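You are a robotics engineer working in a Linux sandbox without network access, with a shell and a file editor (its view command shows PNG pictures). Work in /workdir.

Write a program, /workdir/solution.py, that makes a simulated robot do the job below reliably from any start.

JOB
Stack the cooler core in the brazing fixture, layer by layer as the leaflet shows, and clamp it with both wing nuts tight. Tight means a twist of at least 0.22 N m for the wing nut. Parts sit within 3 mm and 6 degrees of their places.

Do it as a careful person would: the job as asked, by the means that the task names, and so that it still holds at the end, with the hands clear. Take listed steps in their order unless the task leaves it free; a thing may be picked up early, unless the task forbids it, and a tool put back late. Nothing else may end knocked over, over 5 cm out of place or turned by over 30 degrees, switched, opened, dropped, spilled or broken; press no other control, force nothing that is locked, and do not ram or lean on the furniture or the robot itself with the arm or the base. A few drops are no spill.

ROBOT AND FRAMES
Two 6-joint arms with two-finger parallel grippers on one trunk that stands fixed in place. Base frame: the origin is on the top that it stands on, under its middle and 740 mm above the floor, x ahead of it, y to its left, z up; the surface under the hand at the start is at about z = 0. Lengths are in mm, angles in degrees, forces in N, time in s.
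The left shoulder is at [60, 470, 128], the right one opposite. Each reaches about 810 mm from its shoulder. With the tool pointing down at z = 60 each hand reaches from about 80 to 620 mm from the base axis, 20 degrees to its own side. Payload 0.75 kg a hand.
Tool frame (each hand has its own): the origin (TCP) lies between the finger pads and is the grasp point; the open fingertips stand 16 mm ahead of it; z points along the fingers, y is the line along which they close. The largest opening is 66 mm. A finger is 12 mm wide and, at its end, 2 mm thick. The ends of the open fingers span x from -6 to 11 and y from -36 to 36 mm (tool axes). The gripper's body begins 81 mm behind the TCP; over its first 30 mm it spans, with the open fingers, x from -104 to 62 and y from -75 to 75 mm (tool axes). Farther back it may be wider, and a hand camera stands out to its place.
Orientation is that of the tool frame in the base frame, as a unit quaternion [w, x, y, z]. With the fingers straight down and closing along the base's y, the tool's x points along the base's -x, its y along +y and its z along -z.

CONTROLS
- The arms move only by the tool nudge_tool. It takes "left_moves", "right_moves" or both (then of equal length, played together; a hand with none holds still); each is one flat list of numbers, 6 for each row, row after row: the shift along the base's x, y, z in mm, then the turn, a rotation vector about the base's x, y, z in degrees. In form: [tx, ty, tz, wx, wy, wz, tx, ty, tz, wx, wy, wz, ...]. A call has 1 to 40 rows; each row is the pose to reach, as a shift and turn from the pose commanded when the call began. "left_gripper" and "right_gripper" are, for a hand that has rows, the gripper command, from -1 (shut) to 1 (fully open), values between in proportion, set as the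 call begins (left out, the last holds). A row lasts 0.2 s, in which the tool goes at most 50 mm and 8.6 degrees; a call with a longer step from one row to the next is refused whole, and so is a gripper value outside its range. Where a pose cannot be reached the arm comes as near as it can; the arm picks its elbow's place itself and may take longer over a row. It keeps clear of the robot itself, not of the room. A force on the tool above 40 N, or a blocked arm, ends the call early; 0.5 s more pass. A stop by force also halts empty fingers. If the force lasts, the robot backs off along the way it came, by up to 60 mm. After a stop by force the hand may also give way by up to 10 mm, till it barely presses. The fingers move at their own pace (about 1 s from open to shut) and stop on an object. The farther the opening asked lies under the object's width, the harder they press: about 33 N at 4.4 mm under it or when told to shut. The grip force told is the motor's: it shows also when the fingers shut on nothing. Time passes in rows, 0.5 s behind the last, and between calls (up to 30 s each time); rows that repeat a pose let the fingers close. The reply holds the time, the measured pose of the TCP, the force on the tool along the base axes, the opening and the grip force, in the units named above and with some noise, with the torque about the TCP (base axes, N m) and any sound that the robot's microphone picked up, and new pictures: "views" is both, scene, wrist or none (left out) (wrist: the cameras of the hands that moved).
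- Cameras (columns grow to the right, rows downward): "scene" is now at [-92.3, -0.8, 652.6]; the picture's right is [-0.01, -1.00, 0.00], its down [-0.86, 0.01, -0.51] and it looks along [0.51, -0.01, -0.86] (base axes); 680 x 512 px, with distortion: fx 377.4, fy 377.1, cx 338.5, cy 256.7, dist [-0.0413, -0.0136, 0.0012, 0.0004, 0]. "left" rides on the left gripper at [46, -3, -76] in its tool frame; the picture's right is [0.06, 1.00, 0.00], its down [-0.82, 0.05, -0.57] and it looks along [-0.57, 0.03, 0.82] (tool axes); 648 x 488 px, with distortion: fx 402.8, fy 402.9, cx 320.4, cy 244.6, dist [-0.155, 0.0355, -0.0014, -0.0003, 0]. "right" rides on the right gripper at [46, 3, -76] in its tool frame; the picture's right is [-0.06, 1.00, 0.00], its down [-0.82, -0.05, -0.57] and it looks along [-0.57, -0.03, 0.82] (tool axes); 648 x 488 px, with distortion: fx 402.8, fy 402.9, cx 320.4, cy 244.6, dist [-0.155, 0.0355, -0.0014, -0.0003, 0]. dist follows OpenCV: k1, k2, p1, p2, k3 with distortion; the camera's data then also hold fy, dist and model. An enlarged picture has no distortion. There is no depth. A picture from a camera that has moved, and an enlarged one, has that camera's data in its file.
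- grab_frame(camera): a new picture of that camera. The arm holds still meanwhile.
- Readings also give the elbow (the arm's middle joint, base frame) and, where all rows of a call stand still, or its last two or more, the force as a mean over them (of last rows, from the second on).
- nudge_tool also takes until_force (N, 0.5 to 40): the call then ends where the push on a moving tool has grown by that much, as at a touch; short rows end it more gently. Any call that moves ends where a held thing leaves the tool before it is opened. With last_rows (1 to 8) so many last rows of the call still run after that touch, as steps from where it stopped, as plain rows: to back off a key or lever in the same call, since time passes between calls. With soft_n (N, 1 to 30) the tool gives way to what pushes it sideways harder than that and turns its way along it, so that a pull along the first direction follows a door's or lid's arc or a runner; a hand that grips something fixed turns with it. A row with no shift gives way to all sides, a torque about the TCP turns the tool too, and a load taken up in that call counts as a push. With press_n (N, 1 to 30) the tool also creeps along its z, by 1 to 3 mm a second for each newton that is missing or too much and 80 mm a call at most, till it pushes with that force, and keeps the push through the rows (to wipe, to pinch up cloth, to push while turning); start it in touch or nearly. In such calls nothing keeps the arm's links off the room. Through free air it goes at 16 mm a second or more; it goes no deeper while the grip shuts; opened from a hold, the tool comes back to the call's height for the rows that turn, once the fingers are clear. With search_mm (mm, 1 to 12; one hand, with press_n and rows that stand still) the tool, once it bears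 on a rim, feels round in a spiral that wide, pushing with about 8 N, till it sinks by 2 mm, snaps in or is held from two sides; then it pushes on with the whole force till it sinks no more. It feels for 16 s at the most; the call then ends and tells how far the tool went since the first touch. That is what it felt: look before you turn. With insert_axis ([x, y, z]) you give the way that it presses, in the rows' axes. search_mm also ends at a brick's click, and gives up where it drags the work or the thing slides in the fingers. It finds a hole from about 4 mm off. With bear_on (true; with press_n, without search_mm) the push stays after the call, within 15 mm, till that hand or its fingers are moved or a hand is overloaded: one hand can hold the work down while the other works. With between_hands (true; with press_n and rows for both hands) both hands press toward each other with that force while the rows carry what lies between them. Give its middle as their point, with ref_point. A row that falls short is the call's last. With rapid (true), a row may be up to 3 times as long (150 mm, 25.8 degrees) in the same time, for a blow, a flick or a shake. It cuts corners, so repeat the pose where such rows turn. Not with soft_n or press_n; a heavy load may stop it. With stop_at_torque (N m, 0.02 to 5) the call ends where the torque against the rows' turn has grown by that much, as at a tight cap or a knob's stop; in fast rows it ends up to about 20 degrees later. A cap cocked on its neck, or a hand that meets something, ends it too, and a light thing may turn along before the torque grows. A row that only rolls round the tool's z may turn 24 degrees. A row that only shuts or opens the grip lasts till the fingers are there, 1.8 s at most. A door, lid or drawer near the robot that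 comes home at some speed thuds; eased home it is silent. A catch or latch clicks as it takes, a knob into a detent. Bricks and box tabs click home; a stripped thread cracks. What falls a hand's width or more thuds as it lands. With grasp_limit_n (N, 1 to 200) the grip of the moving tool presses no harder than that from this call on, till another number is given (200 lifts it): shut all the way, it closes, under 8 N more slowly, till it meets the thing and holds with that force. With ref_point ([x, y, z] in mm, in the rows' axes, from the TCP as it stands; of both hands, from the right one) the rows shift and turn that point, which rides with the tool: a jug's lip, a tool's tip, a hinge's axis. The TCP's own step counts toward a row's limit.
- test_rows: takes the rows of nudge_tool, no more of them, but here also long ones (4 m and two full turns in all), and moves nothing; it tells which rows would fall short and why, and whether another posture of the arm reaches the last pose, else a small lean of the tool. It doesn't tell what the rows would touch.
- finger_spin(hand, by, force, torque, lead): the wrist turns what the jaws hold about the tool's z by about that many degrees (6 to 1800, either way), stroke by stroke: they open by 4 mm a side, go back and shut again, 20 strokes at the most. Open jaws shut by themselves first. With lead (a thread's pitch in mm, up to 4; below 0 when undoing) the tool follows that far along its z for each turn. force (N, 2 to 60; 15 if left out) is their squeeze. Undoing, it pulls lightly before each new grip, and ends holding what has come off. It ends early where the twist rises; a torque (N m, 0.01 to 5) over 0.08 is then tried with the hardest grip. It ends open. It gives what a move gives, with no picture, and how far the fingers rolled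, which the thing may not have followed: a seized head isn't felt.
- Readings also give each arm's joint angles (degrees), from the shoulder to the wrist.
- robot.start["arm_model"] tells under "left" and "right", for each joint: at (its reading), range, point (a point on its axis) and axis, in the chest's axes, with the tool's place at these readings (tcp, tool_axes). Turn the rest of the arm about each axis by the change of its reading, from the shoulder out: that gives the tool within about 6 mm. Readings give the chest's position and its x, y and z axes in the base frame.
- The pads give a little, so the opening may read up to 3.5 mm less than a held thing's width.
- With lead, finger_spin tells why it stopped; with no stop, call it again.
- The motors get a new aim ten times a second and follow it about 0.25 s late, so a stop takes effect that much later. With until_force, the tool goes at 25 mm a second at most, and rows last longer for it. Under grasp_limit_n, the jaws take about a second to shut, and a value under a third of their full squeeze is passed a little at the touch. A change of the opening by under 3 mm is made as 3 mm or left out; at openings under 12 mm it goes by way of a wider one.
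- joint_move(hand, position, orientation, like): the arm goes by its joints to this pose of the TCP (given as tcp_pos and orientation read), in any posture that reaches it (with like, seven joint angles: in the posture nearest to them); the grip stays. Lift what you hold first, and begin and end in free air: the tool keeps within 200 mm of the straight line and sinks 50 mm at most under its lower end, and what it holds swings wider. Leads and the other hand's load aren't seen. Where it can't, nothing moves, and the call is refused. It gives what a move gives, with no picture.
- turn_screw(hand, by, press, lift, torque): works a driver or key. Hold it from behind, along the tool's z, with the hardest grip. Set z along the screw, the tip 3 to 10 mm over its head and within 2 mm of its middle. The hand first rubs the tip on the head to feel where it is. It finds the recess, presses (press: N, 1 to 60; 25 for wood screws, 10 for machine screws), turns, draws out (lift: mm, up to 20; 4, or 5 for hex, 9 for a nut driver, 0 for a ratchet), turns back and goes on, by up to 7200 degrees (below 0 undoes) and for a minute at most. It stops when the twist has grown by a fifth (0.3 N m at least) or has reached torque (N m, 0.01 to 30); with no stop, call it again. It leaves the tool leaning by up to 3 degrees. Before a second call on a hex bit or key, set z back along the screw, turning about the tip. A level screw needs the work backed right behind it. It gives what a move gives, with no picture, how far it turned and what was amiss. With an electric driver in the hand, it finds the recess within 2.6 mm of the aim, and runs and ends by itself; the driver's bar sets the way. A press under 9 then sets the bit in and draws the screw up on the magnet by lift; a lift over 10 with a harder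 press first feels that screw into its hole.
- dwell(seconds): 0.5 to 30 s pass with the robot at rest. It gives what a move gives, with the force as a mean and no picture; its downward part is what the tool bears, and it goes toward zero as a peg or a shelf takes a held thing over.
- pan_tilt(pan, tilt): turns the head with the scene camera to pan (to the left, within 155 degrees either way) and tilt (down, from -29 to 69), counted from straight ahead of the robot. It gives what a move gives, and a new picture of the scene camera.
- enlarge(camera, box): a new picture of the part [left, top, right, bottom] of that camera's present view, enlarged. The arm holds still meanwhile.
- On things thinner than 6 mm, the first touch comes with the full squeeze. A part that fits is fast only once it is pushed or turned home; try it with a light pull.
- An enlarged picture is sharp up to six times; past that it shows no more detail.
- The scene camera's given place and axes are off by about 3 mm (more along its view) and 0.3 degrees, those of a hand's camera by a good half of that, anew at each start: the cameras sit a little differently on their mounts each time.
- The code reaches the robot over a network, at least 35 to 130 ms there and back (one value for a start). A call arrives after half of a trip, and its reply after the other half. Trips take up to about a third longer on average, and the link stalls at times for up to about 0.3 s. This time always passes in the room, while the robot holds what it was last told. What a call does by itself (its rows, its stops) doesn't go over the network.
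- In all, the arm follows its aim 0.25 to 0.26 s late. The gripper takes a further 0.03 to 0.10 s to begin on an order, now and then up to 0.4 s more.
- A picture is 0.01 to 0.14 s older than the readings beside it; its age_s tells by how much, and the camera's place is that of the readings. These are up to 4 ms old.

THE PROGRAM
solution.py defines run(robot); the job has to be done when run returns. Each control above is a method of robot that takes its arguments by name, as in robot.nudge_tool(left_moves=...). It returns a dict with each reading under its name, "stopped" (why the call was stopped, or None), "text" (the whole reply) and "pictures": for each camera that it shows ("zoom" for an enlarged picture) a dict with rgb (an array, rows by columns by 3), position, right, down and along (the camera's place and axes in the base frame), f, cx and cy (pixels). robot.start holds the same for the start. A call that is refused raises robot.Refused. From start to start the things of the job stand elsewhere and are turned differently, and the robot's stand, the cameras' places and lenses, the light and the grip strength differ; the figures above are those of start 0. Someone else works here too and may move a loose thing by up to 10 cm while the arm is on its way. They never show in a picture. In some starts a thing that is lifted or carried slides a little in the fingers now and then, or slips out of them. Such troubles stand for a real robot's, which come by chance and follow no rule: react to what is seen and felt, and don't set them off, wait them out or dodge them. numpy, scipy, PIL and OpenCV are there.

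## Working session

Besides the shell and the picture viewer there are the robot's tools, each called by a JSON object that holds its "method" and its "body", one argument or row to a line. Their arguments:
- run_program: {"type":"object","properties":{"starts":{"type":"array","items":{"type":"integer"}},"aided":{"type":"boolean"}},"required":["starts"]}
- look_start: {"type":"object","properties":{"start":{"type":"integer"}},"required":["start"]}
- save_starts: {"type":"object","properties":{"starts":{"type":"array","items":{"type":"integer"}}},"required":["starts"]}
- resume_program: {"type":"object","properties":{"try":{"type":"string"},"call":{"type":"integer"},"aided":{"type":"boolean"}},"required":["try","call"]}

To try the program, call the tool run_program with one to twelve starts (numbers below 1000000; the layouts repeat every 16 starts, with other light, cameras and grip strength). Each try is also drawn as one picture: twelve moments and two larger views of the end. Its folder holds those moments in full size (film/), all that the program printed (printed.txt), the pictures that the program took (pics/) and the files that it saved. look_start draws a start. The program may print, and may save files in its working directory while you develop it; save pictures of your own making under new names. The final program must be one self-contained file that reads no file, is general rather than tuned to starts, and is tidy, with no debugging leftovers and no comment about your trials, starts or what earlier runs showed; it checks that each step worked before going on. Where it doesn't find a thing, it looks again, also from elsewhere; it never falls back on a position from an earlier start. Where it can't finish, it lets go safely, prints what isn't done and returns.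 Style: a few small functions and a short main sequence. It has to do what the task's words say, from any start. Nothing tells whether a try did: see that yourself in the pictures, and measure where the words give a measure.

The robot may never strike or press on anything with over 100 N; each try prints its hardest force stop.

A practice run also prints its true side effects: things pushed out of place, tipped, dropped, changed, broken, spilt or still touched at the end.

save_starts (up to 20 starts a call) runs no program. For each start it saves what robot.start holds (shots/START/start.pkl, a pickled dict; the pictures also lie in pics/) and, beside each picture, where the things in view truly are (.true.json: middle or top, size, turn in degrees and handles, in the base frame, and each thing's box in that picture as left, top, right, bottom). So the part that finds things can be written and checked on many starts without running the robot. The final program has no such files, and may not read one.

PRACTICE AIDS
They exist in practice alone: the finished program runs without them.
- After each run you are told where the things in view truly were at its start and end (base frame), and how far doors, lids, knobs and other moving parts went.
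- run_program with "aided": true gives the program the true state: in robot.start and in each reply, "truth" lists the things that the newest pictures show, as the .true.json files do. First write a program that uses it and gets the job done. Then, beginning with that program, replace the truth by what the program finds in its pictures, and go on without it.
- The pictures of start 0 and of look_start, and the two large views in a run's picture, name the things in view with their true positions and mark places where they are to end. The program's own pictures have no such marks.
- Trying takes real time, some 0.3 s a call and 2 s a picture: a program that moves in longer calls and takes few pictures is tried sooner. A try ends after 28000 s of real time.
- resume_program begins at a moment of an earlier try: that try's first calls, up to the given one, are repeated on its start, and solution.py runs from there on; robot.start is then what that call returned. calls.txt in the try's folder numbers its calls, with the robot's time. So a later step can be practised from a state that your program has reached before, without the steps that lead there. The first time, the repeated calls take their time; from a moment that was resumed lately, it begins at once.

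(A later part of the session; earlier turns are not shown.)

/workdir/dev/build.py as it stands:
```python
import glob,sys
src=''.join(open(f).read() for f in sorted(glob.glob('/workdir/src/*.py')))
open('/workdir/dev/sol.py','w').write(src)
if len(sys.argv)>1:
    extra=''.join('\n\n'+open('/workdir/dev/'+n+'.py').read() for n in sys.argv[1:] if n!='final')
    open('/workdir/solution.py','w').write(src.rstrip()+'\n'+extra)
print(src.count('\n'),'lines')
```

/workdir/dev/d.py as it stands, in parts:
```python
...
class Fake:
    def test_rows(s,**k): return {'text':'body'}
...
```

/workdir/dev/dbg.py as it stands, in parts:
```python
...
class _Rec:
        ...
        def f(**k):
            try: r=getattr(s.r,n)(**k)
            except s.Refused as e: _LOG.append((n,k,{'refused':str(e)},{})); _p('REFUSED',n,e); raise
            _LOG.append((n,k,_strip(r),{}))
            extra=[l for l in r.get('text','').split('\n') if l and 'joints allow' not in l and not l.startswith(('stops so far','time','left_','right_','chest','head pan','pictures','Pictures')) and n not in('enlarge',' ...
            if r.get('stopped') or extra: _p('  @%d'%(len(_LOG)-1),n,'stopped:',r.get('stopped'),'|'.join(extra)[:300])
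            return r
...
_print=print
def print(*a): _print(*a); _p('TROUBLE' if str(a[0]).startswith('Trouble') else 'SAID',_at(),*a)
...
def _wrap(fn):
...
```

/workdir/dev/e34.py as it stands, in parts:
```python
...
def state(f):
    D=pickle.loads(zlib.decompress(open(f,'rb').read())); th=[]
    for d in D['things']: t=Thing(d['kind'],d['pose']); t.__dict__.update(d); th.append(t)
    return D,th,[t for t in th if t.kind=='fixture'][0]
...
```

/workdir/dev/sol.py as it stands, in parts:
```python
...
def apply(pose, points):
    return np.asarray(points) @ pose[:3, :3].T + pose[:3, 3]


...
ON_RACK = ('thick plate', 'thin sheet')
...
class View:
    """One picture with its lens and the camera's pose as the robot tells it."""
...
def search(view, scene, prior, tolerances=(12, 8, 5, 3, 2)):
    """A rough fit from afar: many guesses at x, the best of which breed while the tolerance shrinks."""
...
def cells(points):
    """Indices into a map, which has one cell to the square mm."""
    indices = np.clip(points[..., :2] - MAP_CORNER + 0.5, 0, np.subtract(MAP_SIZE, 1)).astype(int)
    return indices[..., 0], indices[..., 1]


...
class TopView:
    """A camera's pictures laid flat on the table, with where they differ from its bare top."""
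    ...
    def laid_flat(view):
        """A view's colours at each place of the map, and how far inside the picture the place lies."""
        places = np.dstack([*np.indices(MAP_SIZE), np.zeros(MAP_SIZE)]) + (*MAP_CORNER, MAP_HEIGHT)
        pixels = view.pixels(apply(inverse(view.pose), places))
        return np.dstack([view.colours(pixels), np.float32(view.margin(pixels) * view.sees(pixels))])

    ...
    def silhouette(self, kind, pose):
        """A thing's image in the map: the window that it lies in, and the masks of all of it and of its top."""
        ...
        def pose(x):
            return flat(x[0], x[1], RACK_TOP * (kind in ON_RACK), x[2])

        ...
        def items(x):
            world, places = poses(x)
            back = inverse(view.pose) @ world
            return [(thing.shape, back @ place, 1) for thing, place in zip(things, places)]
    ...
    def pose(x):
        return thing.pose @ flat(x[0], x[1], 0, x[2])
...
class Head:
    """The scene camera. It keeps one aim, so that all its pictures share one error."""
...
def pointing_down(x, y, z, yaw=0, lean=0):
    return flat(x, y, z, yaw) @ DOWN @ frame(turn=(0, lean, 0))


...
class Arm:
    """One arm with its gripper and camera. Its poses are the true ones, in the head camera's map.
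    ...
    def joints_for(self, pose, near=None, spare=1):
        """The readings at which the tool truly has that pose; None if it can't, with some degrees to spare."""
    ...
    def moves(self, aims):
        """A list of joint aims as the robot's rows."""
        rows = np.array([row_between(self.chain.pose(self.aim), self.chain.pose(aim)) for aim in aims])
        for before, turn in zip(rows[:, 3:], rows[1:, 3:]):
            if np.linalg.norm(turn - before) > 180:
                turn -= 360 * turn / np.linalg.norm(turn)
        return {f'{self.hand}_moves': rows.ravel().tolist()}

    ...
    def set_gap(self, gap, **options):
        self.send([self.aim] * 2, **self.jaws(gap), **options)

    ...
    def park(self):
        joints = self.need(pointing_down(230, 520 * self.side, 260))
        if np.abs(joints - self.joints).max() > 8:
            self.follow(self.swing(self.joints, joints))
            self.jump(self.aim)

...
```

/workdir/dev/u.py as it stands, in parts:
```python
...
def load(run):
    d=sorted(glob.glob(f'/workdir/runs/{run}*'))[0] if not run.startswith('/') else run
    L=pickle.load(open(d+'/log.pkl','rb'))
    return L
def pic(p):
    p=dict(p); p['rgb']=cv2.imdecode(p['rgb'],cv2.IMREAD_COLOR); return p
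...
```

```bash
cd /workdir/dev; cat > x13.py <<'E'
import re
def _exp(robot):
    arm=Arm(robot,'left'); arm.park()
    for bearing,yaw in ((-41,4),(-41,-41),(-41,49),(-41,184),(-61,4)):
        _print('bearing',bearing,'yaw',yaw,'r 130..210')
        for z in (140,100,80,60,48,36,24,14):
            s=''
            for r in range(130,215,10):
                P=lambda r,z: pointing_down(60+r*np.cos(np.radians(bearing)),470+r*np.sin(np.radians(bearing)),z,yaw)
                a=[arm.joints_for(P(230,140)),arm.joints_for(P(r,z))]
                if a[1] is None: s+='  ##'; continue
                t=robot.test_rows(**arm.moves([*np.linspace(arm.aim,a[0],5)[1:],a[1]]))['text']
                m=re.search(r'short by ([\d.]+)',t)
                s+='%4s'%('.' if not m else ('b' if 'body' in t else 'j')+str(int(float(m.group(1)))))
            _print('%4d'%z,s)
    _print(arm.chain.limits)
run=_wrap(_exp)
E
python3 build.py dbg x13
```

```text
1818 lines
```

{"method": "run_program", "body": {
  "starts": [221],
  "aided": true
}}

```text
start 221: the program ran to its end; ended at 51 s after 363 calls; force stops 0; side effects: none; picture: runs/040_start221/film.png
truly, at the start (base frame, mm): thick side plate middle [491.0, -207.0, 15.0], turned -84.0 degrees; short bar middle [556.0, -165.0, 5.0], turned -180.0 degrees; short bar middle [47.0, -151.0, 5.0], turned 20.0 degrees; wide fin middle [351.0, 287.0, 5.0], turned -80.0 degrees; thin parting sheet middle [406.0, -217.0, 13.0], turned -84.0 degrees; long bar middle [501.0, -38.0, 5.0], turned 42.0 degrees; long bar middle [163.0, 214.0, 5.0], turned 0.0 degrees; narrow fin middle [458.0, 313.0, 5.0], turned 89.0 degrees; thin parting sheet middle [322.0, -226.0, 13.0], turned -84.0 degrees; short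 bar middle [183.0, 115.0, 5.0], turned 9.0 degrees; short bar middle [220.0, 261.0, 5.0], turned 103.0 degrees; wide fin middle [150.0, 351.0, 5.0], turned 4.0 degrees; thick side plate middle [237.0, -236.0, 15.0], turned -84.0 degrees; graphite block middle [375.0, -15.0, 5.0], turned -85.0 degrees; pressure bar middle [434.0, 174.0, 5.0], turned 177.0 degrees; wing nut middle [374.0, -386.0, 10.0], turned -146.0 degrees
truly, at the end (base frame, mm): thick side plate middle [491.0, -207.0, 15.0], turned -84.0 degrees; short bar middle [556.0, -165.0, 5.0], turned -180.0 degrees; short bar middle [47.0, -151.0, 5.0], turned 20.0 degrees; wide fin middle [351.0, 287.0, 5.0], turned -80.0 degrees; thin parting sheet middle [406.0, -217.0, 13.0], turned -84.0 degrees; long bar middle [501.0, -38.0, 5.0], turned 42.0 degrees; long bar middle [163.0, 214.0, 5.0], turned 0.0 degrees; narrow fin middle [458.0, 313.0, 5.0], turned 89.0 degrees; thin parting sheet middle [322.0, -226.0, 13.0], turned -84.0 degrees; short bar middle [183.0, 115.0, 5.0], turned 9.0 degrees; short bar middle [220.0, 261.0, 5.0], turned 103.0 degrees; wide fin middle [150.0, 351.0, 5.0], turned 4.0 degrees; thick side plate middle [237.0, -236.0, 15.0], turned -84.0 degrees; graphite block middle [375.0, -15.0, 5.0], turned -85.0 degrees; pressure bar middle [434.0, 174.0, 5.0], turned 177.0 degrees; wing nut middle [374.0, -386.0, 10.0], turned -146.0 degrees
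bearing -41 yaw 4 r 130..210
 140    .   .   .   .   .   .   .   .   .
 100   b6  b6   .   .   .   .   .   .   .
  80  b23 b15  b6   .   .   .   .   .   .
  60  b32 b23 b14  b4   .   .   .   .   .
  48  b39 b28 b19 b10   .   .   .   .   .
  36  b44 b35 b25 b14  b8   .   .   .   .
  24  b50 b42 b31 b23 b15   .   .   .   .
  14  b55 b46 b38 b30 b18   .   .   .   .
bearing -41 yaw -41 r 130..210
 140    .   .   .   .   .   .   .   .   .
 100    .   .   .   .   .   .   .   .   .
  80    .   .   .   .   .   .   .   .   .
  60    .   .   .   .   .   .   .   .   .
  48    .   .   .   .   .   .   .   .   .
  36   b6   .   .   .   .   .   .   .   .
  24  b11   .   .   .   .   .   .   .   .
  14  b11   .   .   .   .   .   .   .   .
bearing -41 yaw 49 r 130..210
 140    .   .   .   .   .   .   .   .   .
 100   b6  b6   .   .   .   .   .   .   .
  80  b28 b20 b11   .   .   .   .   .   .
  60  b38 b29 b20 b10   .   .   .   .   .
  48  b44 b35 b26 b16  b6   .   .   .   .
  36  b50 b40 b32 b22 b11   .   .   .   .
  24  b56 b48 b38 b28 b14   .   .   .   .
  14  b62 b53 b44 b32 b18   .   .   .   .
bearing -41 yaw 184 r 130..210
 140    .   .   .   .   .   .   .   .   .
 100    .   .   .   .   .   .   .   .   .
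  80  b19 b11   .   .   .   .   .   .   .
  60  b30 b21 b12  b3   .   .   .   .   .
  48  b36 b28 b18 b10   .   .   .   .   .
  36  b43 b34 b25 b16  b6   .   .   .   .
  24  b49 b42 b33 b23 b13   .   .   .   .
  14  b56 b47 b38 b29 b16   .   .   .   .
bearing -61 yaw 4 r 130..210
 140    .   .   .   .   .   .   .   .   .
 100   b6  b5   .   .   .   .   .   .   .
  80  b23 b15  b6   .   .   .   .   .   .
  60  b34 b24 b15  b6   .   .   .   .   .
  48  b40 b31 b22 b12   .   .   .   .   .
  36  b45 b37 b27 b18  b6   .   .   .   .
  24  b53 b43 b34 b24 b11   .   .   .   .
  14  b58 b50 b41 b29 b13   .   .   .   .
[[-175.  175.]
 [-104.   70.]
 [  19.  178.]
 [-175.  175.]
 [-105.  126.]
 [-175.  175.]]
calls 364 real 48 s
```

```bash
cd /workdir/dev; python3 - <<'E'
from d import *
L=load('039_start221')
for i in (461,473,475):
    n,k,r,_=L[i]
    print(list(k),np.array(list(k.values())[0]).reshape(-1,6)); print(r['text'][:600])
for i in range(455,461):
    n,k,r,_=L[i]; print(i,n,list(k),r.get('left_tcp_pos'),r.get('left_joint angles'))
E
```

```text
['left_moves'] [[  17.13  -42.48  -30.61   -0.72    0.35    1.15]
 [  19.55  -89.71  -61.69   -1.27    0.85    2.31]
 [   6.52 -136.11  -92.8    -1.63    1.43    3.46]
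 [ -20.66 -176.26 -123.5    -1.78    2.04    4.6 ]
 [ -45.4  -161.93 -216.16   -1.71    2.      4.89]
 [ -45.29 -161.58 -245.94   -1.64    1.93    5.  ]]
every row is in reach
['left_moves'] [[  14.85  -59.42  -30.8    -1.21    2.47    1.09]
 [   4.91 -121.77  -62.12   -0.77    5.14    2.29]
 [ -28.9  -176.07  -93.45    1.22    7.2     3.61]
 [ -80.91 -212.94 -124.26    4.36    7.95    5.02]
 [-104.04 -167.53 -214.33    4.42    7.79    5.28]
 [-103.85 -167.24 -244.12    4.46    7.71    5.4 ]]
every row is in reach
['left_moves'] [[  17.1   -42.7   -30.89   -2.72    0.27    0.36]
 [  19.71  -89.56  -61.99   -5.24    1.54    1.2 ]
 [   7.45 -135.4   -92.87   -7.19    3.68    2.52]
 [ -18.3  -175.29 -123.16   -8.28    6.43    4.31]
 [ -62.95 -160.94 -213.25   -8.17    6.4     4.57]
 [ -62.71 -160.34 -243.12   -8.03    6.29    4.69]]
left hand would fall short: row 6 (row 6: the arm would meet the robot's body; short by 4.0 mm and 0.0 degrees; no clear posture reaches the last pose from here; it does with the tool turned by [9.0, 12.0, -2.0] degrees about the base axes)
455 nudge_tool ['right_moves'] [231.1, 516.3, 259.8] [-16.3, -35.4, 0.0, 115.3, 1.0, 98.0, -13.1]
456 nudge_tool ['right_moves'] [231.1, 516.3, 259.8] [-16.3, -35.4, 0.0, 115.3, 1.0, 98.0, -13.1]
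457 nudge_tool ['right_moves'] [231.1, 516.3, 259.8] [-16.3, -35.4, 0.0, 115.3, 1.0, 98.0, -13.1]
458 joint_move ['hand', 'position', 'like', 'orientation'] [231.1, 516.3, 259.8] [-16.3, -35.4, 0.0, 115.3, 1.0, 98.0, -13.1]
459 grab_frame ['camera'] None None
460 enlarge ['camera', 'box'] None None
```

```bash
cd /workdir/dev; cat > x13.py <<'E'
def _exp(robot):
    R=np.array([[14.85,-59.42,-30.8,-1.21,2.47,1.09],[4.91,-121.77,-62.12,-0.77,5.14,2.29],[-28.9,-176.07,-93.45,1.22,7.2,3.61],[-80.91,-212.94,-124.26,4.36,7.95,5.02],[-104.04,-167.53,-214.33,4.42,7.79,5.28],[-103.85,-167.24,-244.12,4.46,7.71,5.4]])
    arm=Arm(robot,'left'); arm.park()
    _print(arm.reply['left_tcp_pos'])
    def t(tag,rows): _print(tag,robot.test_rows(left_moves=np.ravel(rows).tolist())['text'][:200])
    t('all',R); t('five',R[:5]); t('skip high',R[[0,1,2,3,5]]); t('last only',R[5:])
    S=R.copy(); S[:,3:5]=0; t('upright',S)
    for d in (10,20,30,40,50,60):
        S=R.copy(); S[4:,:2]+=np.array([.48,-.87])*d; t('out %d'%d,S)
run=_wrap(_exp)
E
python3 build.py dbg x13
```

```text
1818 lines
```

{"method": "run_program", "body": {
  "starts": [221],
  "aided": true
}}

```text
start 221: the program ran to its end; ended at 9 s after 14 calls; force stops 0; side effects: none; picture: runs/041_start221/film.png
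truly, at the start (base frame, mm): thick side plate middle [491.0, -207.0, 15.0], turned -84.0 degrees; short bar middle [556.0, -165.0, 5.0], turned -180.0 degrees; short bar middle [47.0, -151.0, 5.0], turned 20.0 degrees; wide fin middle [351.0, 287.0, 5.0], turned -80.0 degrees; thin parting sheet middle [406.0, -217.0, 13.0], turned -84.0 degrees; long bar middle [501.0, -38.0, 5.0], turned 42.0 degrees; long bar middle [163.0, 214.0, 5.0], turned 0.0 degrees; narrow fin middle [458.0, 313.0, 5.0], turned 89.0 degrees; thin parting sheet middle [322.0, -226.0, 13.0], turned -84.0 degrees; short bar middle [183.0, 115.0, 5.0], turned 9.0 degrees; short bar middle [220.0, 261.0, 5.0], turned 103.0 degrees; wide fin middle [150.0, 351.0, 5.0], turned 4.0 degrees; thick side plate middle [237.0, -236.0, 15.0], turned -84.0 degrees; graphite block middle [375.0, -15.0, 5.0], turned -85.0 degrees; pressure bar middle [434.0, 174.0, 5.0], turned 177.0 degrees; wing nut middle [374.0, -386.0, 10.0], turned -146.0 degrees
truly, at the end (base frame, mm): thick side plate middle [491.0, -207.0, 15.0], turned -84.0 degrees; short bar middle [556.0, -165.0, 5.0], turned -180.0 degrees; short bar middle [47.0, -151.0, 5.0], turned 20.0 degrees; wide fin middle [351.0, 287.0, 5.0], turned -80.0 degrees; thin parting sheet middle [406.0, -217.0, 13.0], turned -84.0 degrees; long bar middle [501.0, -38.0, 5.0], turned 42.0 degrees; long bar middle [163.0, 214.0, 5.0], turned 0.0 degrees; narrow fin middle [458.0, 313.0, 5.0], turned 89.0 degrees; thin parting sheet middle [322.0, -226.0, 13.0], turned -84.0 degrees; short bar middle [183.0, 115.0, 5.0], turned 9.0 degrees; short bar middle [220.0, 261.0, 5.0], turned 103.0 degrees; wide fin middle [150.0, 351.0, 5.0], turned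 4.0 degrees; thick side plate middle [237.0, -236.0, 15.0], turned -84.0 degrees; graphite block middle [375.0, -15.0, 5.0], turned -85.0 degrees; pressure bar middle [434.0, 174.0, 5.0], turned 177.0 degrees; wing nut middle [374.0, -386.0, 10.0], turned -146.0 degrees
[230.7, 520.2, 262.3]
all left hand would fall short: row 5, 6 (row 5: the arm would meet the robot's body; short by 37.0 mm and 0.0 degrees; no clear posture reaches the last pose from here)
five left hand would fall short: row 5 (row 5: the arm would meet the robot's body; short by 37.0 mm and 0.0 degrees; no clear posture reaches the last pose from here)
skip high left hand would fall short: row 5 (row 5: the arm would meet the robot's body; short by 57.0 mm and 0.0 degrees; no clear posture reaches the last pose from here)
last only left hand would fall short: row 1 (row 1: the arm would meet the robot's body; short by 107.0 mm and 4.0 degrees; no clear posture reaches the last pose from here)
upright left hand would fall short: row 5, 6 (row 5: the arm would meet the robot's body; short by 40.0 mm and 0.0 degrees; no clear posture reaches the last pose from here)
out 10 left hand would fall short: row 5, 6 (row 5: the arm would meet the robot's body; short by 28.0 mm and 0.0 degrees; no clear posture reaches the last pose from here)
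out 20 left hand would fall short: row 5, 6 (row 5: the arm would meet the robot's body; short by 15.0 mm and 0.0 degrees; no clear posture reaches the last pose from here; it does with the tool turned by [1
out 30 left hand would fall short: row 6 (row 6: the arm would meet the robot's body; short by 29.0 mm and 0.0 degrees; no clear posture reaches the last pose from here; it does with the tool turned by [10.0
out 40 every row is in reach
out 50 every row is in reach
out 60 every row is in reach
calls 15 real 4 s
```

```bash
cd /workdir/dev; python3 - <<'E'
from d import *
L=load('039_start221'); print(L[458][2]['left_finger_gap'])
E
cat > x13.py <<'E'
import re
def _exp(robot):
    arm=Arm(robot,'left'); arm.park()
    for gap in (66,20,0):
      arm.set_gap(gap)
      for bearing,yaw in ((-41,-41),(-41,4),(-41,49)):
        s=''
        for r in range(120,200,10):
                P=lambda r,z: pointing_down(60+r*np.cos(np.radians(bearing)),470+r*np.sin(np.radians(bearing)),z,yaw)
                a=[arm.joints_for(P(230,14)),arm.joints_for(P(r,14))]
                if a[1] is None: s+='  ##'; continue
                t=robot.test_rows(**arm.moves([*np.linspace(arm.aim,a[0],5)[1:],a[1]]))['text']
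                m=re.search(r'short by ([\d.]+)',t)
                s+='%4s'%('.' if not m else ('b' if 'body' in t else 'j')+str(int(float(m.group(1)))))
        _print(gap,yaw-bearing,s)
    try: _print(robot.test_rows(left_gripper=1,**arm.moves([*np.linspace(arm.aim,a[0],5)[1:],arm.joints_for(P(160,14))]))['text'])
    except Exception as e: _print(repr(e))
run=_wrap(_exp)
E
python3 build.py dbg x13
```

```text
0.0
1818 lines
```

{"method": "run_program", "body": {
  "starts": [221],
  "aided": true
}}

```text
start 221: the program ran to its end; ended at 21 s after 79 calls; force stops 0; side effects: none; picture: runs/042_start221/film.png
truly, at the start (base frame, mm): thick side plate middle [491.0, -207.0, 15.0], turned -84.0 degrees; short bar middle [556.0, -165.0, 5.0], turned -180.0 degrees; short bar middle [47.0, -151.0, 5.0], turned 20.0 degrees; wide fin middle [351.0, 287.0, 5.0], turned -80.0 degrees; thin parting sheet middle [406.0, -217.0, 13.0], turned -84.0 degrees; long bar middle [501.0, -38.0, 5.0], turned 42.0 degrees; long bar middle [163.0, 214.0, 5.0], turned 0.0 degrees; narrow fin middle [458.0, 313.0, 5.0], turned 89.0 degrees; thin parting sheet middle [322.0, -226.0, 13.0], turned -84.0 degrees; short bar middle [183.0, 115.0, 5.0], turned 9.0 degrees; short bar middle [220.0, 261.0, 5.0], turned 103.0 degrees; wide fin middle [150.0, 351.0, 5.0], turned 4.0 degrees; thick side plate middle [237.0, -236.0, 15.0], turned -84.0 degrees; graphite block middle [375.0, -15.0, 5.0], turned -85.0 degrees; pressure bar middle [434.0, 174.0, 5.0], turned 177.0 degrees; wing nut middle [374.0, -386.0, 10.0], turned -146.0 degrees
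truly, at the end (base frame, mm): thick side plate middle [491.0, -207.0, 15.0], turned -84.0 degrees; short bar middle [556.0, -165.0, 5.0], turned -180.0 degrees; short bar middle [47.0, -151.0, 5.0], turned 20.0 degrees; wide fin middle [351.0, 287.0, 5.0], turned -80.0 degrees; thin parting sheet middle [406.0, -217.0, 13.0], turned -84.0 degrees; long bar middle [501.0, -38.0, 5.0], turned 42.0 degrees; long bar middle [163.0, 214.0, 5.0], turned 0.0 degrees; narrow fin middle [458.0, 313.0, 5.0], turned 89.0 degrees; thin parting sheet middle [322.0, -226.0, 13.0], turned -84.0 degrees; short bar middle [183.0, 115.0, 5.0], turned 9.0 degrees; short bar middle [220.0, 261.0, 5.0], turned 103.0 degrees; wide fin middle [150.0, 351.0, 5.0], turned 4.0 degrees; thick side plate middle [237.0, -236.0, 15.0], turned -84.0 degrees; graphite block middle [375.0, -15.0, 5.0], turned -85.0 degrees; pressure bar middle [434.0, 174.0, 5.0], turned 177.0 degrees; wing nut middle [374.0, -386.0, 10.0], turned -146.0 degrees
66 0  b17  b7 b29   .   .   .   .   .
66 45  b57 b47 b37 b27 b18  b8   .   .
66 90  b58 b47 b39 b28 b18  b8   .   .
20 0  b25 b16 b29   .   .   .   .   .
20 45  b43 b34 b23 b13   .   .   .   .
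20 90  b36 b25 b16  b5   .   .   .   .
0 0  b26 b16 b29   .   .   .   .   .
0 45  b36 b25 b14  b5   .   .   .   .
0 90  b34 b25 b14  b4   .   .   .   .
every row is in reach
calls 80 real 14 s
```

```bash
cd /workdir/dev; grep -n "TROUBLE\|^==\| take " ../runs/039_start226/trace.txt | sed 's/  */ /g' | cut -c1-150 | tail -34; grep -n "survey" ../runs/039_start226/trace.txt
```

```text
148: take left narrow fin [439. 223.5 0. ] yaw 93 hold [0. 0. 3.] lean 0 cost 0.0 to [251.7 -29.2 32.3] @282 t548
161:== long bar @314 t614
167: take left long bar [589.8 224.8 0. ] yaw 72 hold [10. 0. 6.3] lean 20 cost 5.0 to [238. -29.2 32.3] @323 t642
194:== thin sheet @380 t754
195: take right thin sheet [ 419.2 -238.9 12. ] yaw 95 hold [ 0. 0. -7.] lean 0 cost 0.0 to [259.2 -29.1 49.3] @380 t754
210:== short bar @408 t810
211: take right short bar [ 78.3 -348.5 0. ] yaw -13 hold [0. 0. 2.4] lean 10 cost 6.1 to [160. 0. 0.] @421 t810
215:TROUBLE @426 t824 Trouble: the short bar is not where it was.
217:== short bar @439 t836
218: take right short bar [ 443.8 -186.1 0. ] yaw 96 hold [0. 0. 1.5] lean 0 cost 5.1 to [160. 0. 0.] @439 t836
229: take right short bar [159.8 0.8 0. ] yaw -0 hold [-3. 0. 1.5] lean 0 cost 0.1 to [ 259.4 -103.6 43.8] @460 t889
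233:TROUBLE @465 t899 Trouble: the short bar is not where it was.
235:== short bar @508 t995
236: take left short bar [ 62.6 206.9 0. ] yaw -179 hold [ -0. -18. 1.5] lean 0 cost 7.3 to [160. 20. 0.] @509 t995
246: take right short bar [161.4 15.5 0. ] yaw 179 hold [3. 0. 1.5] lean 0 cost 4.3 to [ 259.4 -103.6 43.8] @539 t1040
250:TROUBLE @548 t1064 Trouble: the short bar is not where it was.
252:== short bar @563 t1082
253: take right short bar [ 151.1 -235.3 0. ] yaw -3 hold [0. 0. 2.4] lean 10 cost 6.1 to [360. -20. 0.] @563 t1082
261:TROUBLE @572 t1107 Trouble: the right arm was stopped: stopped in row 5 (right hand): the force on the tool passed its limit at 47 N (the readings
263:== short bar @588 t1122
264: take right short bar [ 151.1 -235.3 0. ] yaw -3 hold [0. 0. 1.9] lean 5 cost 5.5 to [180. 100. 0.] @588 t1122
268:TROUBLE @593 t1140 Trouble: the short bar is not where it was.
270:== short bar @607 t1153
271: take right short bar [ 151.1 -235.3 0. ] yaw -3 hold [0. 0. 1.9] lean 5 cost 5.5 to [180. 100. 0.] @607 t1153
275:TROUBLE @612 t1171 Trouble: the short bar is not where it was.
277:== short bar @626 t1184
278: take right short bar [ 151.1 -235.3 0. ] yaw -3 hold [0. 0. 1.9] lean 5 cost 5.5 to [180. 100. 0.] @626 t1184
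282:TROUBLE @631 t1201 Trouble: the short bar is not where it was.
284:== short bar @644 t1213
285: take right short bar [ 151.1 -235.3 0. ] yaw -3 hold [0. 0. 1.9] lean 5 cost 5.5 to [180. 100. 0.] @644 t1213
289:TROUBLE @649 t1231 Trouble: the short bar is not where it was.
291:== short bar @662 t1243
292: take right short bar [ 151.1 -235.3 0. ] yaw -3 hold [0. 0. 1.9] lean 5 cost 5.5 to [180. 100. 0.] @662 t1243
296:TROUBLE @667 t1261 Trouble: the short bar is not where it was.
3:survey @13 t16 missing []
216:survey @439 t836 missing []
234:survey @478 t914 missing ['thick plate']
251:survey @563 t1082 missing []
262:survey @588 t1122 missing []
269:survey @607 t1153 missing []
276:survey @626 t1184 missing []
283:survey @644 t1213 missing []
290:survey @662 t1243 missing []
```

View /workdir/runs/039_start226/film.png

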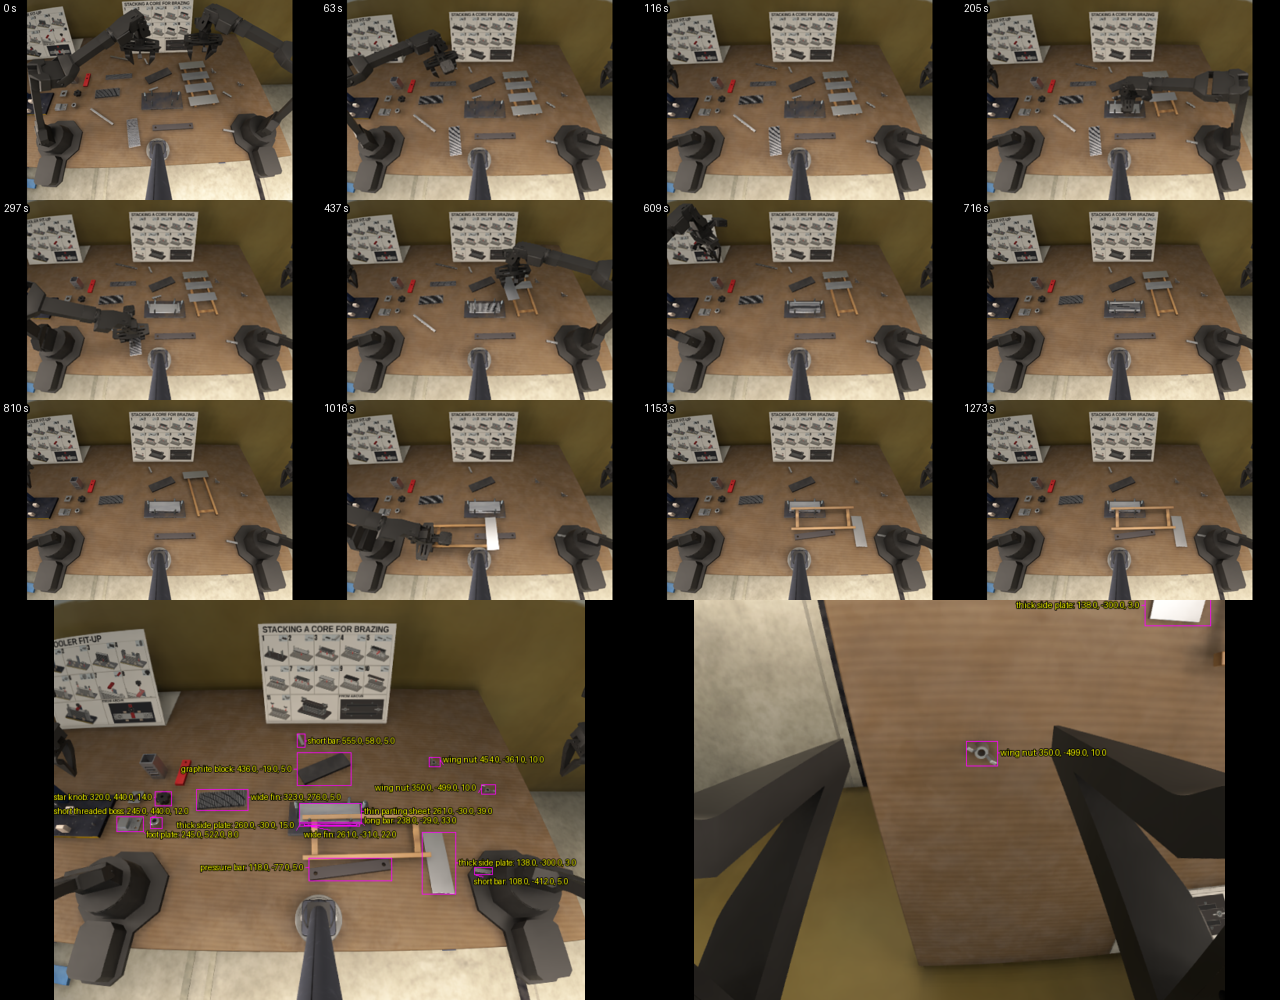

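```bash
cd /workdir/dev; cat d.py; cat e34.py; cat u.py | head -30; cat t9.py | head -40
```

```text
import numpy as np, cv2, pickle, glob, sys, time
from u import load,pic,mont,plot
from sol import *
import sol
def draw(view,scene,x,scale=1,spacing=5,box=None):
    im=view.image.copy(); im[view.open==0]*=(1,.7,.7); im=np.clip(im*min(2.0,max(1,110/im.mean())),0,255).astype(np.uint8)
    im=cv2.resize(im,None,fx=scale,fy=scale,interpolation=cv2.INTER_CUBIC)
    p,n,_,o=expected_edges(view,scene,x,spacing)
    if len(p):
        e,c=view.nearest_edges(p,n,2)
        for u,ee,cc in zip(p,e,c): cv2.circle(im,tuple(np.round(((u+.5)*scale-.5)*16).astype(int)),11,(0,255,0) if abs(ee)<1.2 and cc>.4 else (255,0,0),-1,cv2.LINE_AA,4)
    if box is not None: im=im[int(box[1]*scale):int(box[3]*scale),int(box[0]*scale):int(box[2]*scale)]
    return im
def tiles(i):
    L=load('00%d_start%d'%(4 if i<8 else 5,i))
    return [View(pic(r['pictures']['zoom'])) for n,k,r,c in L if n=='enlarge'],[r['truth'] for n,k,r,c in L if n=='pan_tilt'][0]
NAMES={'thick side plate':'thick plate','thin parting sheet':'thin sheet'}
def true_things(tr):
    out=[]
    for t in tr:
        k=NAMES.get(t['name'],t['name'])
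        if k in SIZES: out.append(Thing(k,flat(*t['centre'][:2],t['foot_top_z'][0],t['yaw']+(90 if k=='wing nut' else 0))))
    return out
class Fake:
    def test_rows(s,**k): return {'text':'body'}
    def __init__(s,L): s.start=dict(L[0][2]); s.start['pictures']={k:pic(v) for k,v in s.start['pictures'].items()}
def trace(L,hand):
    """(index, name, time, aim, joints, reply, kwargs) for each move of a hand"""
    a=Arm(Fake(L),hand); cmd=a.chain.pose(a.joints); out=[]; aim=a.joints
    for i,(n,k,r,_) in enumerate(L):
        if 'refused' in r or hand+'_tcp_pos' not in r: continue
        if n=='joint_move' and k['hand']==hand: cmd=frame(k['position']); cmd[:3,:3]=Rotation.from_quat(np.roll(k['orientation'],-1)).as_matrix()
        elif hand+'_moves' in k:
            row=np.array(k[hand+'_moves'][-6:]); c=frame(turn=row[3:])@cmd; c[:3,3]=cmd[:3,3]+row[:3]; cmd=c
        elif n!='dwell': continue
        a.read(r); aim=a.chain.solve(cmd,a.joints); out.append((i,n,r['time'],aim,a.joints,r,k))
    return out
from d import *
import zlib,re
exec(open('dbg.py').read().split('def _unpack')[1].join(['def _unpack','']).split('def _save')[0])
def state(f):
    D=pickle.loads(zlib.decompress(open(f,'rb').read())); th=[]
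    for d in D['things']: t=Thing(d['kind'],d['pose']); t.__dict__.update(d); th.append(t)
    return D,th,[t for t in th if t.kind=='fixture'][0]
if __name__=='__main__':
  rows=[]
  for run in sorted(glob.glob('/workdir/runs/035_start*')):
    done=set()
    for f in sorted(glob.glob(run+'/state_shortbar_*.z'),key=lambda f:int(f.split('_')[-1][:-2])):
        D,th,fx=state(f); st=[t for t in th if t.stacked]
        if len(st) not in(3,11) or len(st) in done: continue
        done.add(len(st)); v=_unpack(D['before'][1]); v.open[:]=1; z=17 if len(st)==3 else 40
        xs,ys=np.meshgrid(np.arange(-85,85,1/6),np.arange(-6,6,1/2))
        im=v.colours(v.pixels(apply(inverse(v.pose)@fx.pose,np.dstack([xs,ys-12,0*xs+z+10])))); im=np.clip(255*(im/255)**.8,0,255).astype(np.uint8)
        im=np.hstack([im[:,:250],im[:,-250:]]); im=cv2.resize(im,None,fx=2,fy=1.3); cv2.putText(im,run[-3:],(0,14),0,.5,(255,0,0),1)
        for x in (-69.5+1,69.5+1): c=int((x+85)*12) if x<0 else int(1000-(85-x)*12); im[:8,c]=(255,0,0)
        rows.append(im)
  mont(rows,1)
import numpy as np, cv2, pickle, glob, sys
from scipy.spatial.transform import Rotation as Rot
np.set_printoptions(precision=2,suppress=True,linewidth=200)
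def load(run):
    d=sorted(glob.glob(f'/workdir/runs/{run}*'))[0] if not run.startswith('/') else run
    L=pickle.load(open(d+'/log.pkl','rb'))
    return L
def pic(p):
    p=dict(p); p['rgb']=cv2.imdecode(p['rgb'],cv2.IMREAD_COLOR); return p
def mont(ims,cols,fn='/workdir/v.png',scale=1,rgb=True):
    h=max(i.shape[0] for i in ims); w=max(i.shape[1] for i in ims)
    rows=(len(ims)+cols-1)//cols; M=np.zeros((rows*h,cols*w,3),np.uint8)
    for k,i in enumerate(ims):
        if i.ndim==2: i=np.dstack([i]*3)
        M[k//cols*h:k//cols*h+i.shape[0],k%cols*w:k%cols*w+i.shape[1]]=i
    if scale!=1: M=cv2.resize(M,None,fx=scale,fy=scale,interpolation=cv2.INTER_AREA)
    cv2.imwrite(fn,M[:,:,::-1] if rgb else M)
def plot(panels,fn='/workdir/v.png',W=1200,H=200):
    M=np.full((H*len(panels),W,3),255,np.uint8); cols=[(200,0,0),(0,120,255),(0,160,0),(160,0,160),(0,0,0)]
    for k,ys in enumerate(panels):
        lo=min(np.min(y) for y in ys); hi=max(np.max(y) for y in ys)+1e-9
        for y,c in zip(ys,cols):
            P=np.c_[60+np.arange(len(y))*(W-70)/max(1,len(y)-1),k*H+H-12-(np.array(y)-lo)/(hi-lo)*(H-24)].astype(np.int32)
            cv2.polylines(M,[P],False,c,1,cv2.LINE_AA)
            for p in P: cv2.circle(M,tuple(p),2,c,-1)
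        cv2.putText(M,'%.2f'%hi,(0,k*H+16),0,.45,(0,0,0)); cv2.putText(M,'%.2f'%lo,(0,k*H+H-8),0,.45,(0,0,0)); cv2.line(M,(0,k*H),(W,k*H),(0,0,0))
    cv2.imwrite(fn,M)
from d import *
import sol,os
def bench_of(i):
    L=load('00%d_start%d'%(4 if i<8 else 5,i)); b=Bench.__new__(Bench); b.arms=[Arm(Fake(L),h) for h in('left','right')]
    fn='/workdir/dev/cache%d.pkl'%i
    if not os.path.exists(fn):
        V,tr=tiles(i); top=TopView(V); th=take_stock(top,[]); pickle.dump(([(t.kind,t.pose) for t in th],top.tallest_unknown().astype(np.uint8)),open(fn,'wb'))
    th,u=pickle.load(open(fn,'rb')); b.things=[Thing(*t) for t in th]; b.unknown=grown(u.astype(np.float32),2)
    pl=sorted([t for t in b.things if t.kind in ON_RACK],key=lambda t:t.pose[0,3])
    for t,k in zip(pl,(0,1,1,0)): t.kind=ON_RACK[k]
    b.room=cv2.distanceTransform((np.maximum(b.unknown,b.heights())<100).astype(np.uint8),cv2.DIST_L2,5)
    b.fixture=[t for t in b.things if t.kind=='fixture'][0]
    return b
if __name__=='__main__':
  for i in map(int,sys.argv[1:]):
    b=bench_of(i); out=[]; t0=time.time()
    def take(bench,plan):
        arm,thing,hold=plan.arm,plan.thing,plan.hold; thing.pose=plan.start
        arm.held=thing; h=hold.pose@frame(TIP); lean=np.degrees(np.arccos(-h[2,2]))
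        e=b.effort(arm,hold,thing.pose,30,b.heights(thing),0); out.append('X' if hold.width!=thing.size[1] else 'ROLL' if abs(h[2,1])>.01 else '')
        out.append('%s%s:%s%s%s'%(thing.kind[0],thing.kind.split()[-1][0],arm.hand[0].upper(),'' if abs(lean)+abs(h[0,3])<.1 or thing.kind=='wing nut' and abs(lean)<.1 else '(%.0f°,%.0f)'%(lean,h[0,3]),'' if e<1.5 else '[%.1f@%d,%d]'%(e,*thing.pose[:2,3]))); arm.hold=hold
    def set_down(bench,arm,spot,sliding=False): out.append('%s%d,%d->%d,%d'%('SLIDE' if sliding else '',*arm.held.pose[:2,3],*spot[:2,3])); arm.held.pose=spot
    sol.take=take; sol.set_down=set_down; sol.rise=lambda *a:None
    if b.fixture.pose[0,1]<0: b.fixture.pose=b.fixture.pose@HALF_TURN
    level=12
    steps=[]
    for layer in LAYERS:
        for kind,_,way in layer: steps.append((kind,way[0],level))
        level+=SIZES[kind][2]
    steps+=[('wing nut',(s*STUD_X,0,0),level) for s in(1,-1)]
    for kind,(x,y,_),level in steps:
        try:
            arm,end=fetch(b,kind,b.fixture.pose@flat(x,y,level+4-min(GRIPS[kind][0],0)),STUD_TOP+1-level); arm.held.stacked=True; arm.held.pose=b.fixture.pose@flat(x,y,level)
            e=b.effort(arm,arm.hold,end,STUD_TOP+1-level,b.heights(arm.held),0)
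            if e>1.5: out[-1]+='{%.1f}'%e
        except Trouble as t: out.append('!!'+str(t))
    print(i,b.fixture.pose[:2,3].round(),missing(b.things),'%.0fs'%(time.time()-t0),' '.join(o for o in out if len(o)>4 and '(5°,0)' not in o or o in ('X','ROLL') or '[' in o or '{' in o),flush=True)
```

```bash
cd /workdir/dev; python3 build.py; cat > e35.py <<'E'
from d import *
from e34 import state
import collections
def red(top,kind,pose):
    w,_,t=top.silhouette(kind,pose); return np.median(top.red[w][t>0])
R=collections.defaultdict(list)
for run in sorted(glob.glob('/workdir/runs/039_*'))+sorted(glob.glob('/workdir/runs/035_*'))[:6]:
    L=load(run); V=[View(pic(r['pictures']['zoom'])) for n,k,r,c in L if n=='enlarge' and tuple(k['box']) in Head.TILES][:6]
    D,th,fx=state(sorted(glob.glob(run+'/state_thickplate*'),key=lambda f:int(f.split('_')[-1][:-2]))[0])
    for v in V: v.pose=D['corr']@v.pose
    top=TopView(V); layers=np.array([top.laid_flat(v) for v in V]); best=np.take_along_axis(layers,layers[...,3:].argmax(0)[None],0)[0]
    tint=cv2.GaussianBlur(best[...,:3]/(3*best[...,:3].mean(2)[...,None]+3),(0,0),.7); r=tint[...,0]-tint[...,2]; bare=np.median(r[(top.filled<.1)]); top.red=r/bare
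    for t in th: R[t.kind].append(red(top,t.kind,t.pose))
    pl=sorted([t for t in th if t.kind in ON_RACK],key=lambda t:t.pose[0,3]); m=pl[1].pose.copy(); m[:3,3]=(pl[1].pose[:3,3]+pl[2].pose[:3,3])/2
    line=top.red[cells(apply(m,np.c_[np.arange(-70,70),np.zeros(140),np.zeros(140)]))]
    print(run[-3:],'bare %.3f'%bare,'rack max %.2f'%np.percentile(line,92))
for k,v in R.items(): print(k,np.round([min(v),np.median(v),max(v)],2))
E
python3 e35.py
```

```text
1818 lines
220 bare 0.137 rack max 1.50
221 bare 0.159 rack max 1.51
222 bare 0.196 rack max 1.31
223 bare 0.150 rack max 1.48
224 bare 0.175 rack max 1.41
225 bare 0.228 rack max 1.28
226 bare 0.174 rack max 1.40
227 bare 0.185 rack max 1.39
228 bare 0.187 rack max 1.31
229 bare 0.167 rack max 1.44
230 bare 0.169 rack max 1.43
231 bare 0.198 rack max 1.29
208 bare 0.171 rack max 1.42
209 bare 0.141 rack max 1.44
210 bare 0.166 rack max 1.47
211 bare 0.156 rack max 1.49
212 bare 0.175 rack max 1.31
213 bare 0.152 rack max 1.51
long bar [-0.11  0.14  0.47]
graphite block [-0.12  0.11  0.37]
pressure bar [-0.04  0.15  0.4 ]
wide fin [-0.29 -0.02  0.3 ]
fixture [-0.07  0.15  0.4 ]
thick plate [-0.2   0.12  0.36]
narrow fin [-0.26 -0.02  0.3 ]
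thin sheet [-0.29 -0.04  0.25]
short bar [-0.13  0.05  0.36]
wing nut [-0.01  0.27  0.51]
```

```bash
cd /workdir/runs; show(){ awk -v n=$2 '/^==/{buf=""} {buf=buf"\n"$0} /^TROUBLE/{c++; if(c==n){print buf; exit}}' $1/trace.txt | grep -v "bearings\|check_grip" | sed 's/  */ /g' | cut -c1-140; }; show 039_start220 1; show 039_start223 1;  show 039_start223 2 | tail -5; show 039_start223 3 | tail -5; show 039_start223 4
```

```text
== short bar @462 t921
 take left short bar [541.5 134. 0. ] yaw -120 hold [-3. 0. 1.5] lean 0 cost 4.2 to [262.3 144.9 43.8] @462 t921
 lower z32 [ 0.5 0.1 -1.9 -0. 0. 0.2] @466
 fit 94 @467 look_at/hand short bar q 0.87/92 s 0.50 x [1.4 2.8 0.3 0. 0. 0. ]
 top 10.3
TROUBLE @467 t933 Trouble: the left arm does not reach [543. 130. 35.].

== graphite block @572 t1159
 take left graphite block [427.1 61.5 0. ] yaw 89 hold [0. 0. 1.5] lean 0 cost 0.0 to [262.8 69.7 58.9] @572 t1159
 lower z32 [-1.5 0.2 0.7 0.2 0.2 -0.1] @576
 fit 110 @577 look_at/hand graphite block q 1.00/126 s 0.99 x [ 0.8 0.2 -1. -0. 0. -0.1]
 top 9.0
 lower z0 [-0.2 0.3 1. 0.3 0.1 -0.1] @579
 trim z1 [-0.2 0.3 -0. 0.3 0.1 -0.1] @579
 took gap 53.6 force 23.4 @580 t1176
 trim z101 [ 0.5 -0.6 0.7 -0.1 -0.4 -0.1] @591
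 fit 113 @593 check_aim/head graphite block q 0.99/179 s 0.98 x [-0.2 0.1 -0.2 -0.2 0. 0. ]
 trim z101 [ 0.4 -0.2 0.2 -0. -0.1 -0. ] @593
TROUBLE @595 t1207 Trouble: the left hand met something 6 mm too early.
 took gap 53.6 force 23.3 @626 t1266
 trim z101 [ 0.1 0.3 1. -0.4 0.5 -0.1] @636
 fit 118 @638 check_aim/head graphite block q 0.99/191 s 0.98 x [-0.5 0. -0.4 -0.1 -0.1 0. ]
 trim z102 [-0.2 0.4 0.4 -0.5 0.6 -0. ] @640
TROUBLE @642 t1298 Trouble: the left hand met something 6 mm too early.
 took gap 53.6 force 23.3 @673 t1357
 trim z100 [ 0.3 0.5 -0.2 0.1 0. 0.2] @684
 fit 123 @686 check_aim/head graphite block q 1.00/179 s 0.99 x [-0.1 0.4 -0.3 -0.3 0.1 -0.1]
 trim z100 [-0.1 -0.2 -0.2 -0.1 0.6 -0.4] @687
TROUBLE @689 t1389 Trouble: the left hand met something 6 mm too early.

== pressure bar @746 t1498
 take left pressure bar [591.7 99.9 0. ] yaw -96 hold [-35. 0. 4.7] lean 11 cost 17.0 SLIDE to [450.2 241.3 0. ] @746 t1498
 lower z35 [-0.4 -1. 1.1 0.2 -0. -0.1] @750
 fit 131 @751 look_at/hand pressure bar q 1.00/220 s 0.95 x [ 0.1 -1.3 -0. -0. -0.1 -0.2]
 top 9.9
 lower z5 [-0. -0.1 1.8 -0. 0.3 -0. ] @755
 trim z6 [-0. -0.1 -0. -0. 0.3 -0. ] @755
TROUBLE @756 t1524 Trouble: the jaws closed to 0 mm on the pressure bar.
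```

```bash
cd /workdir/runs; for d in 032_* 035_* 039_*; do awk -v d=${d#*start} '/^==/{k=$2" "$3; n[k]++} / take /{h=$2; hold=$0; sub(/.*hold/,"",hold); sub(/cost.*/,"",hold); st="pick"} /took gap/{st="carry"} /check_aim/{st="place"} /too early/{print d, k, st, h, $(NF-3), hold, $2}' $d/trace.txt; done | sed 's/  */ /g' | grep -v "^221"
```

```text
74 pressure bar place left 24 [0. 0. 1.5] lean 0 @701
76 long bar place left 5 [0. 0. 4.5] lean 0 @415
78 graphite block place left 6 [0. 0. 1.5] lean 0 @669
208 graphite block place left 6 [0. 0. 1.5] lean 0 @606
209 thick plate place right 7 [ 0. 0. -2.] lean 0 @588
209 nut @724 place right 15 [-4.1 0. 4. ] lean 0 @743
211 short bar place left 7 [0. 0. 1.5] lean 0 @491
212 long bar place left 5 [0. 0. 4.5] lean 0 @385
212 long bar place left 5 [0. 0. 4.5] lean 0 @438
212 short bar place left 6 [0. 0. 2.4] lean 10 @706
212 short bar place left 6 [0. 0. 2.4] lean 10 @753
213 long bar place left 4 [0. 0. 4.5] lean 0 @341
213 short bar place left 6 [0. 0. 1.5] lean 0 @552
213 nut @790 place right 15 [-4.1 0. 4. ] lean 0 @813
215 graphite block place left 6 [0. 0. 1.5] lean 0 @571
215 graphite block place left 6 [0. 0. 1.5] lean 0 @614
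218 thick plate place right 16 [ 0. 0. -1.6] lean 5 @602
218 nut @745 place right 15 [-4.1 0. 4. ] lean 0 @766
219 short bar place right 6 [0. 0. 1.9] lean 5 @700
219 short bar place right 6 [0. 0. 1.9] lean 5 @742
219 short bar place right 7 [0. 0. 1.9] lean 5 @787
219 short bar place right 6 [0. 0. 1.9] lean 5 @837
219 short bar place right 6 [0. 0. 1.9] lean 5 @887
219 short bar place right 8 [0. 0. 1.9] lean 5 @931
223 graphite block place left 6 [0. 0. 1.5] lean 0 @595
223 graphite block place left 6 [0. 0. 1.5] lean 0 @642
223 graphite block place left 6 [0. 0. 1.5] lean 0 @689
229 short bar pick left 10 [-3. 0. 1.9] lean 5 @220
229 short bar pick left 7 [-3. 0. 1.9] lean 5 @242
229 short bar pick left 5 [-3. 0. 1.9] lean 5 @266
229 short bar pick left 9 [-3. 0. 1.9] lean 5 @289
229 short bar pick left 6 [-3. 0. 1.9] lean 5 @313
229 long bar place left 4 [0. 0. 4.5] lean 0 @499
229 long bar place left 4 [0. 0. 4.5] lean 0 @559
230 pressure bar place left 21 [0. 0. 1.5] lean 0 @1287
230 pressure bar place left 21 [0. 0. 1.5] lean 0 @1336
231 graphite block place left 17 [0. 0. 1.5] lean 0 @656
```

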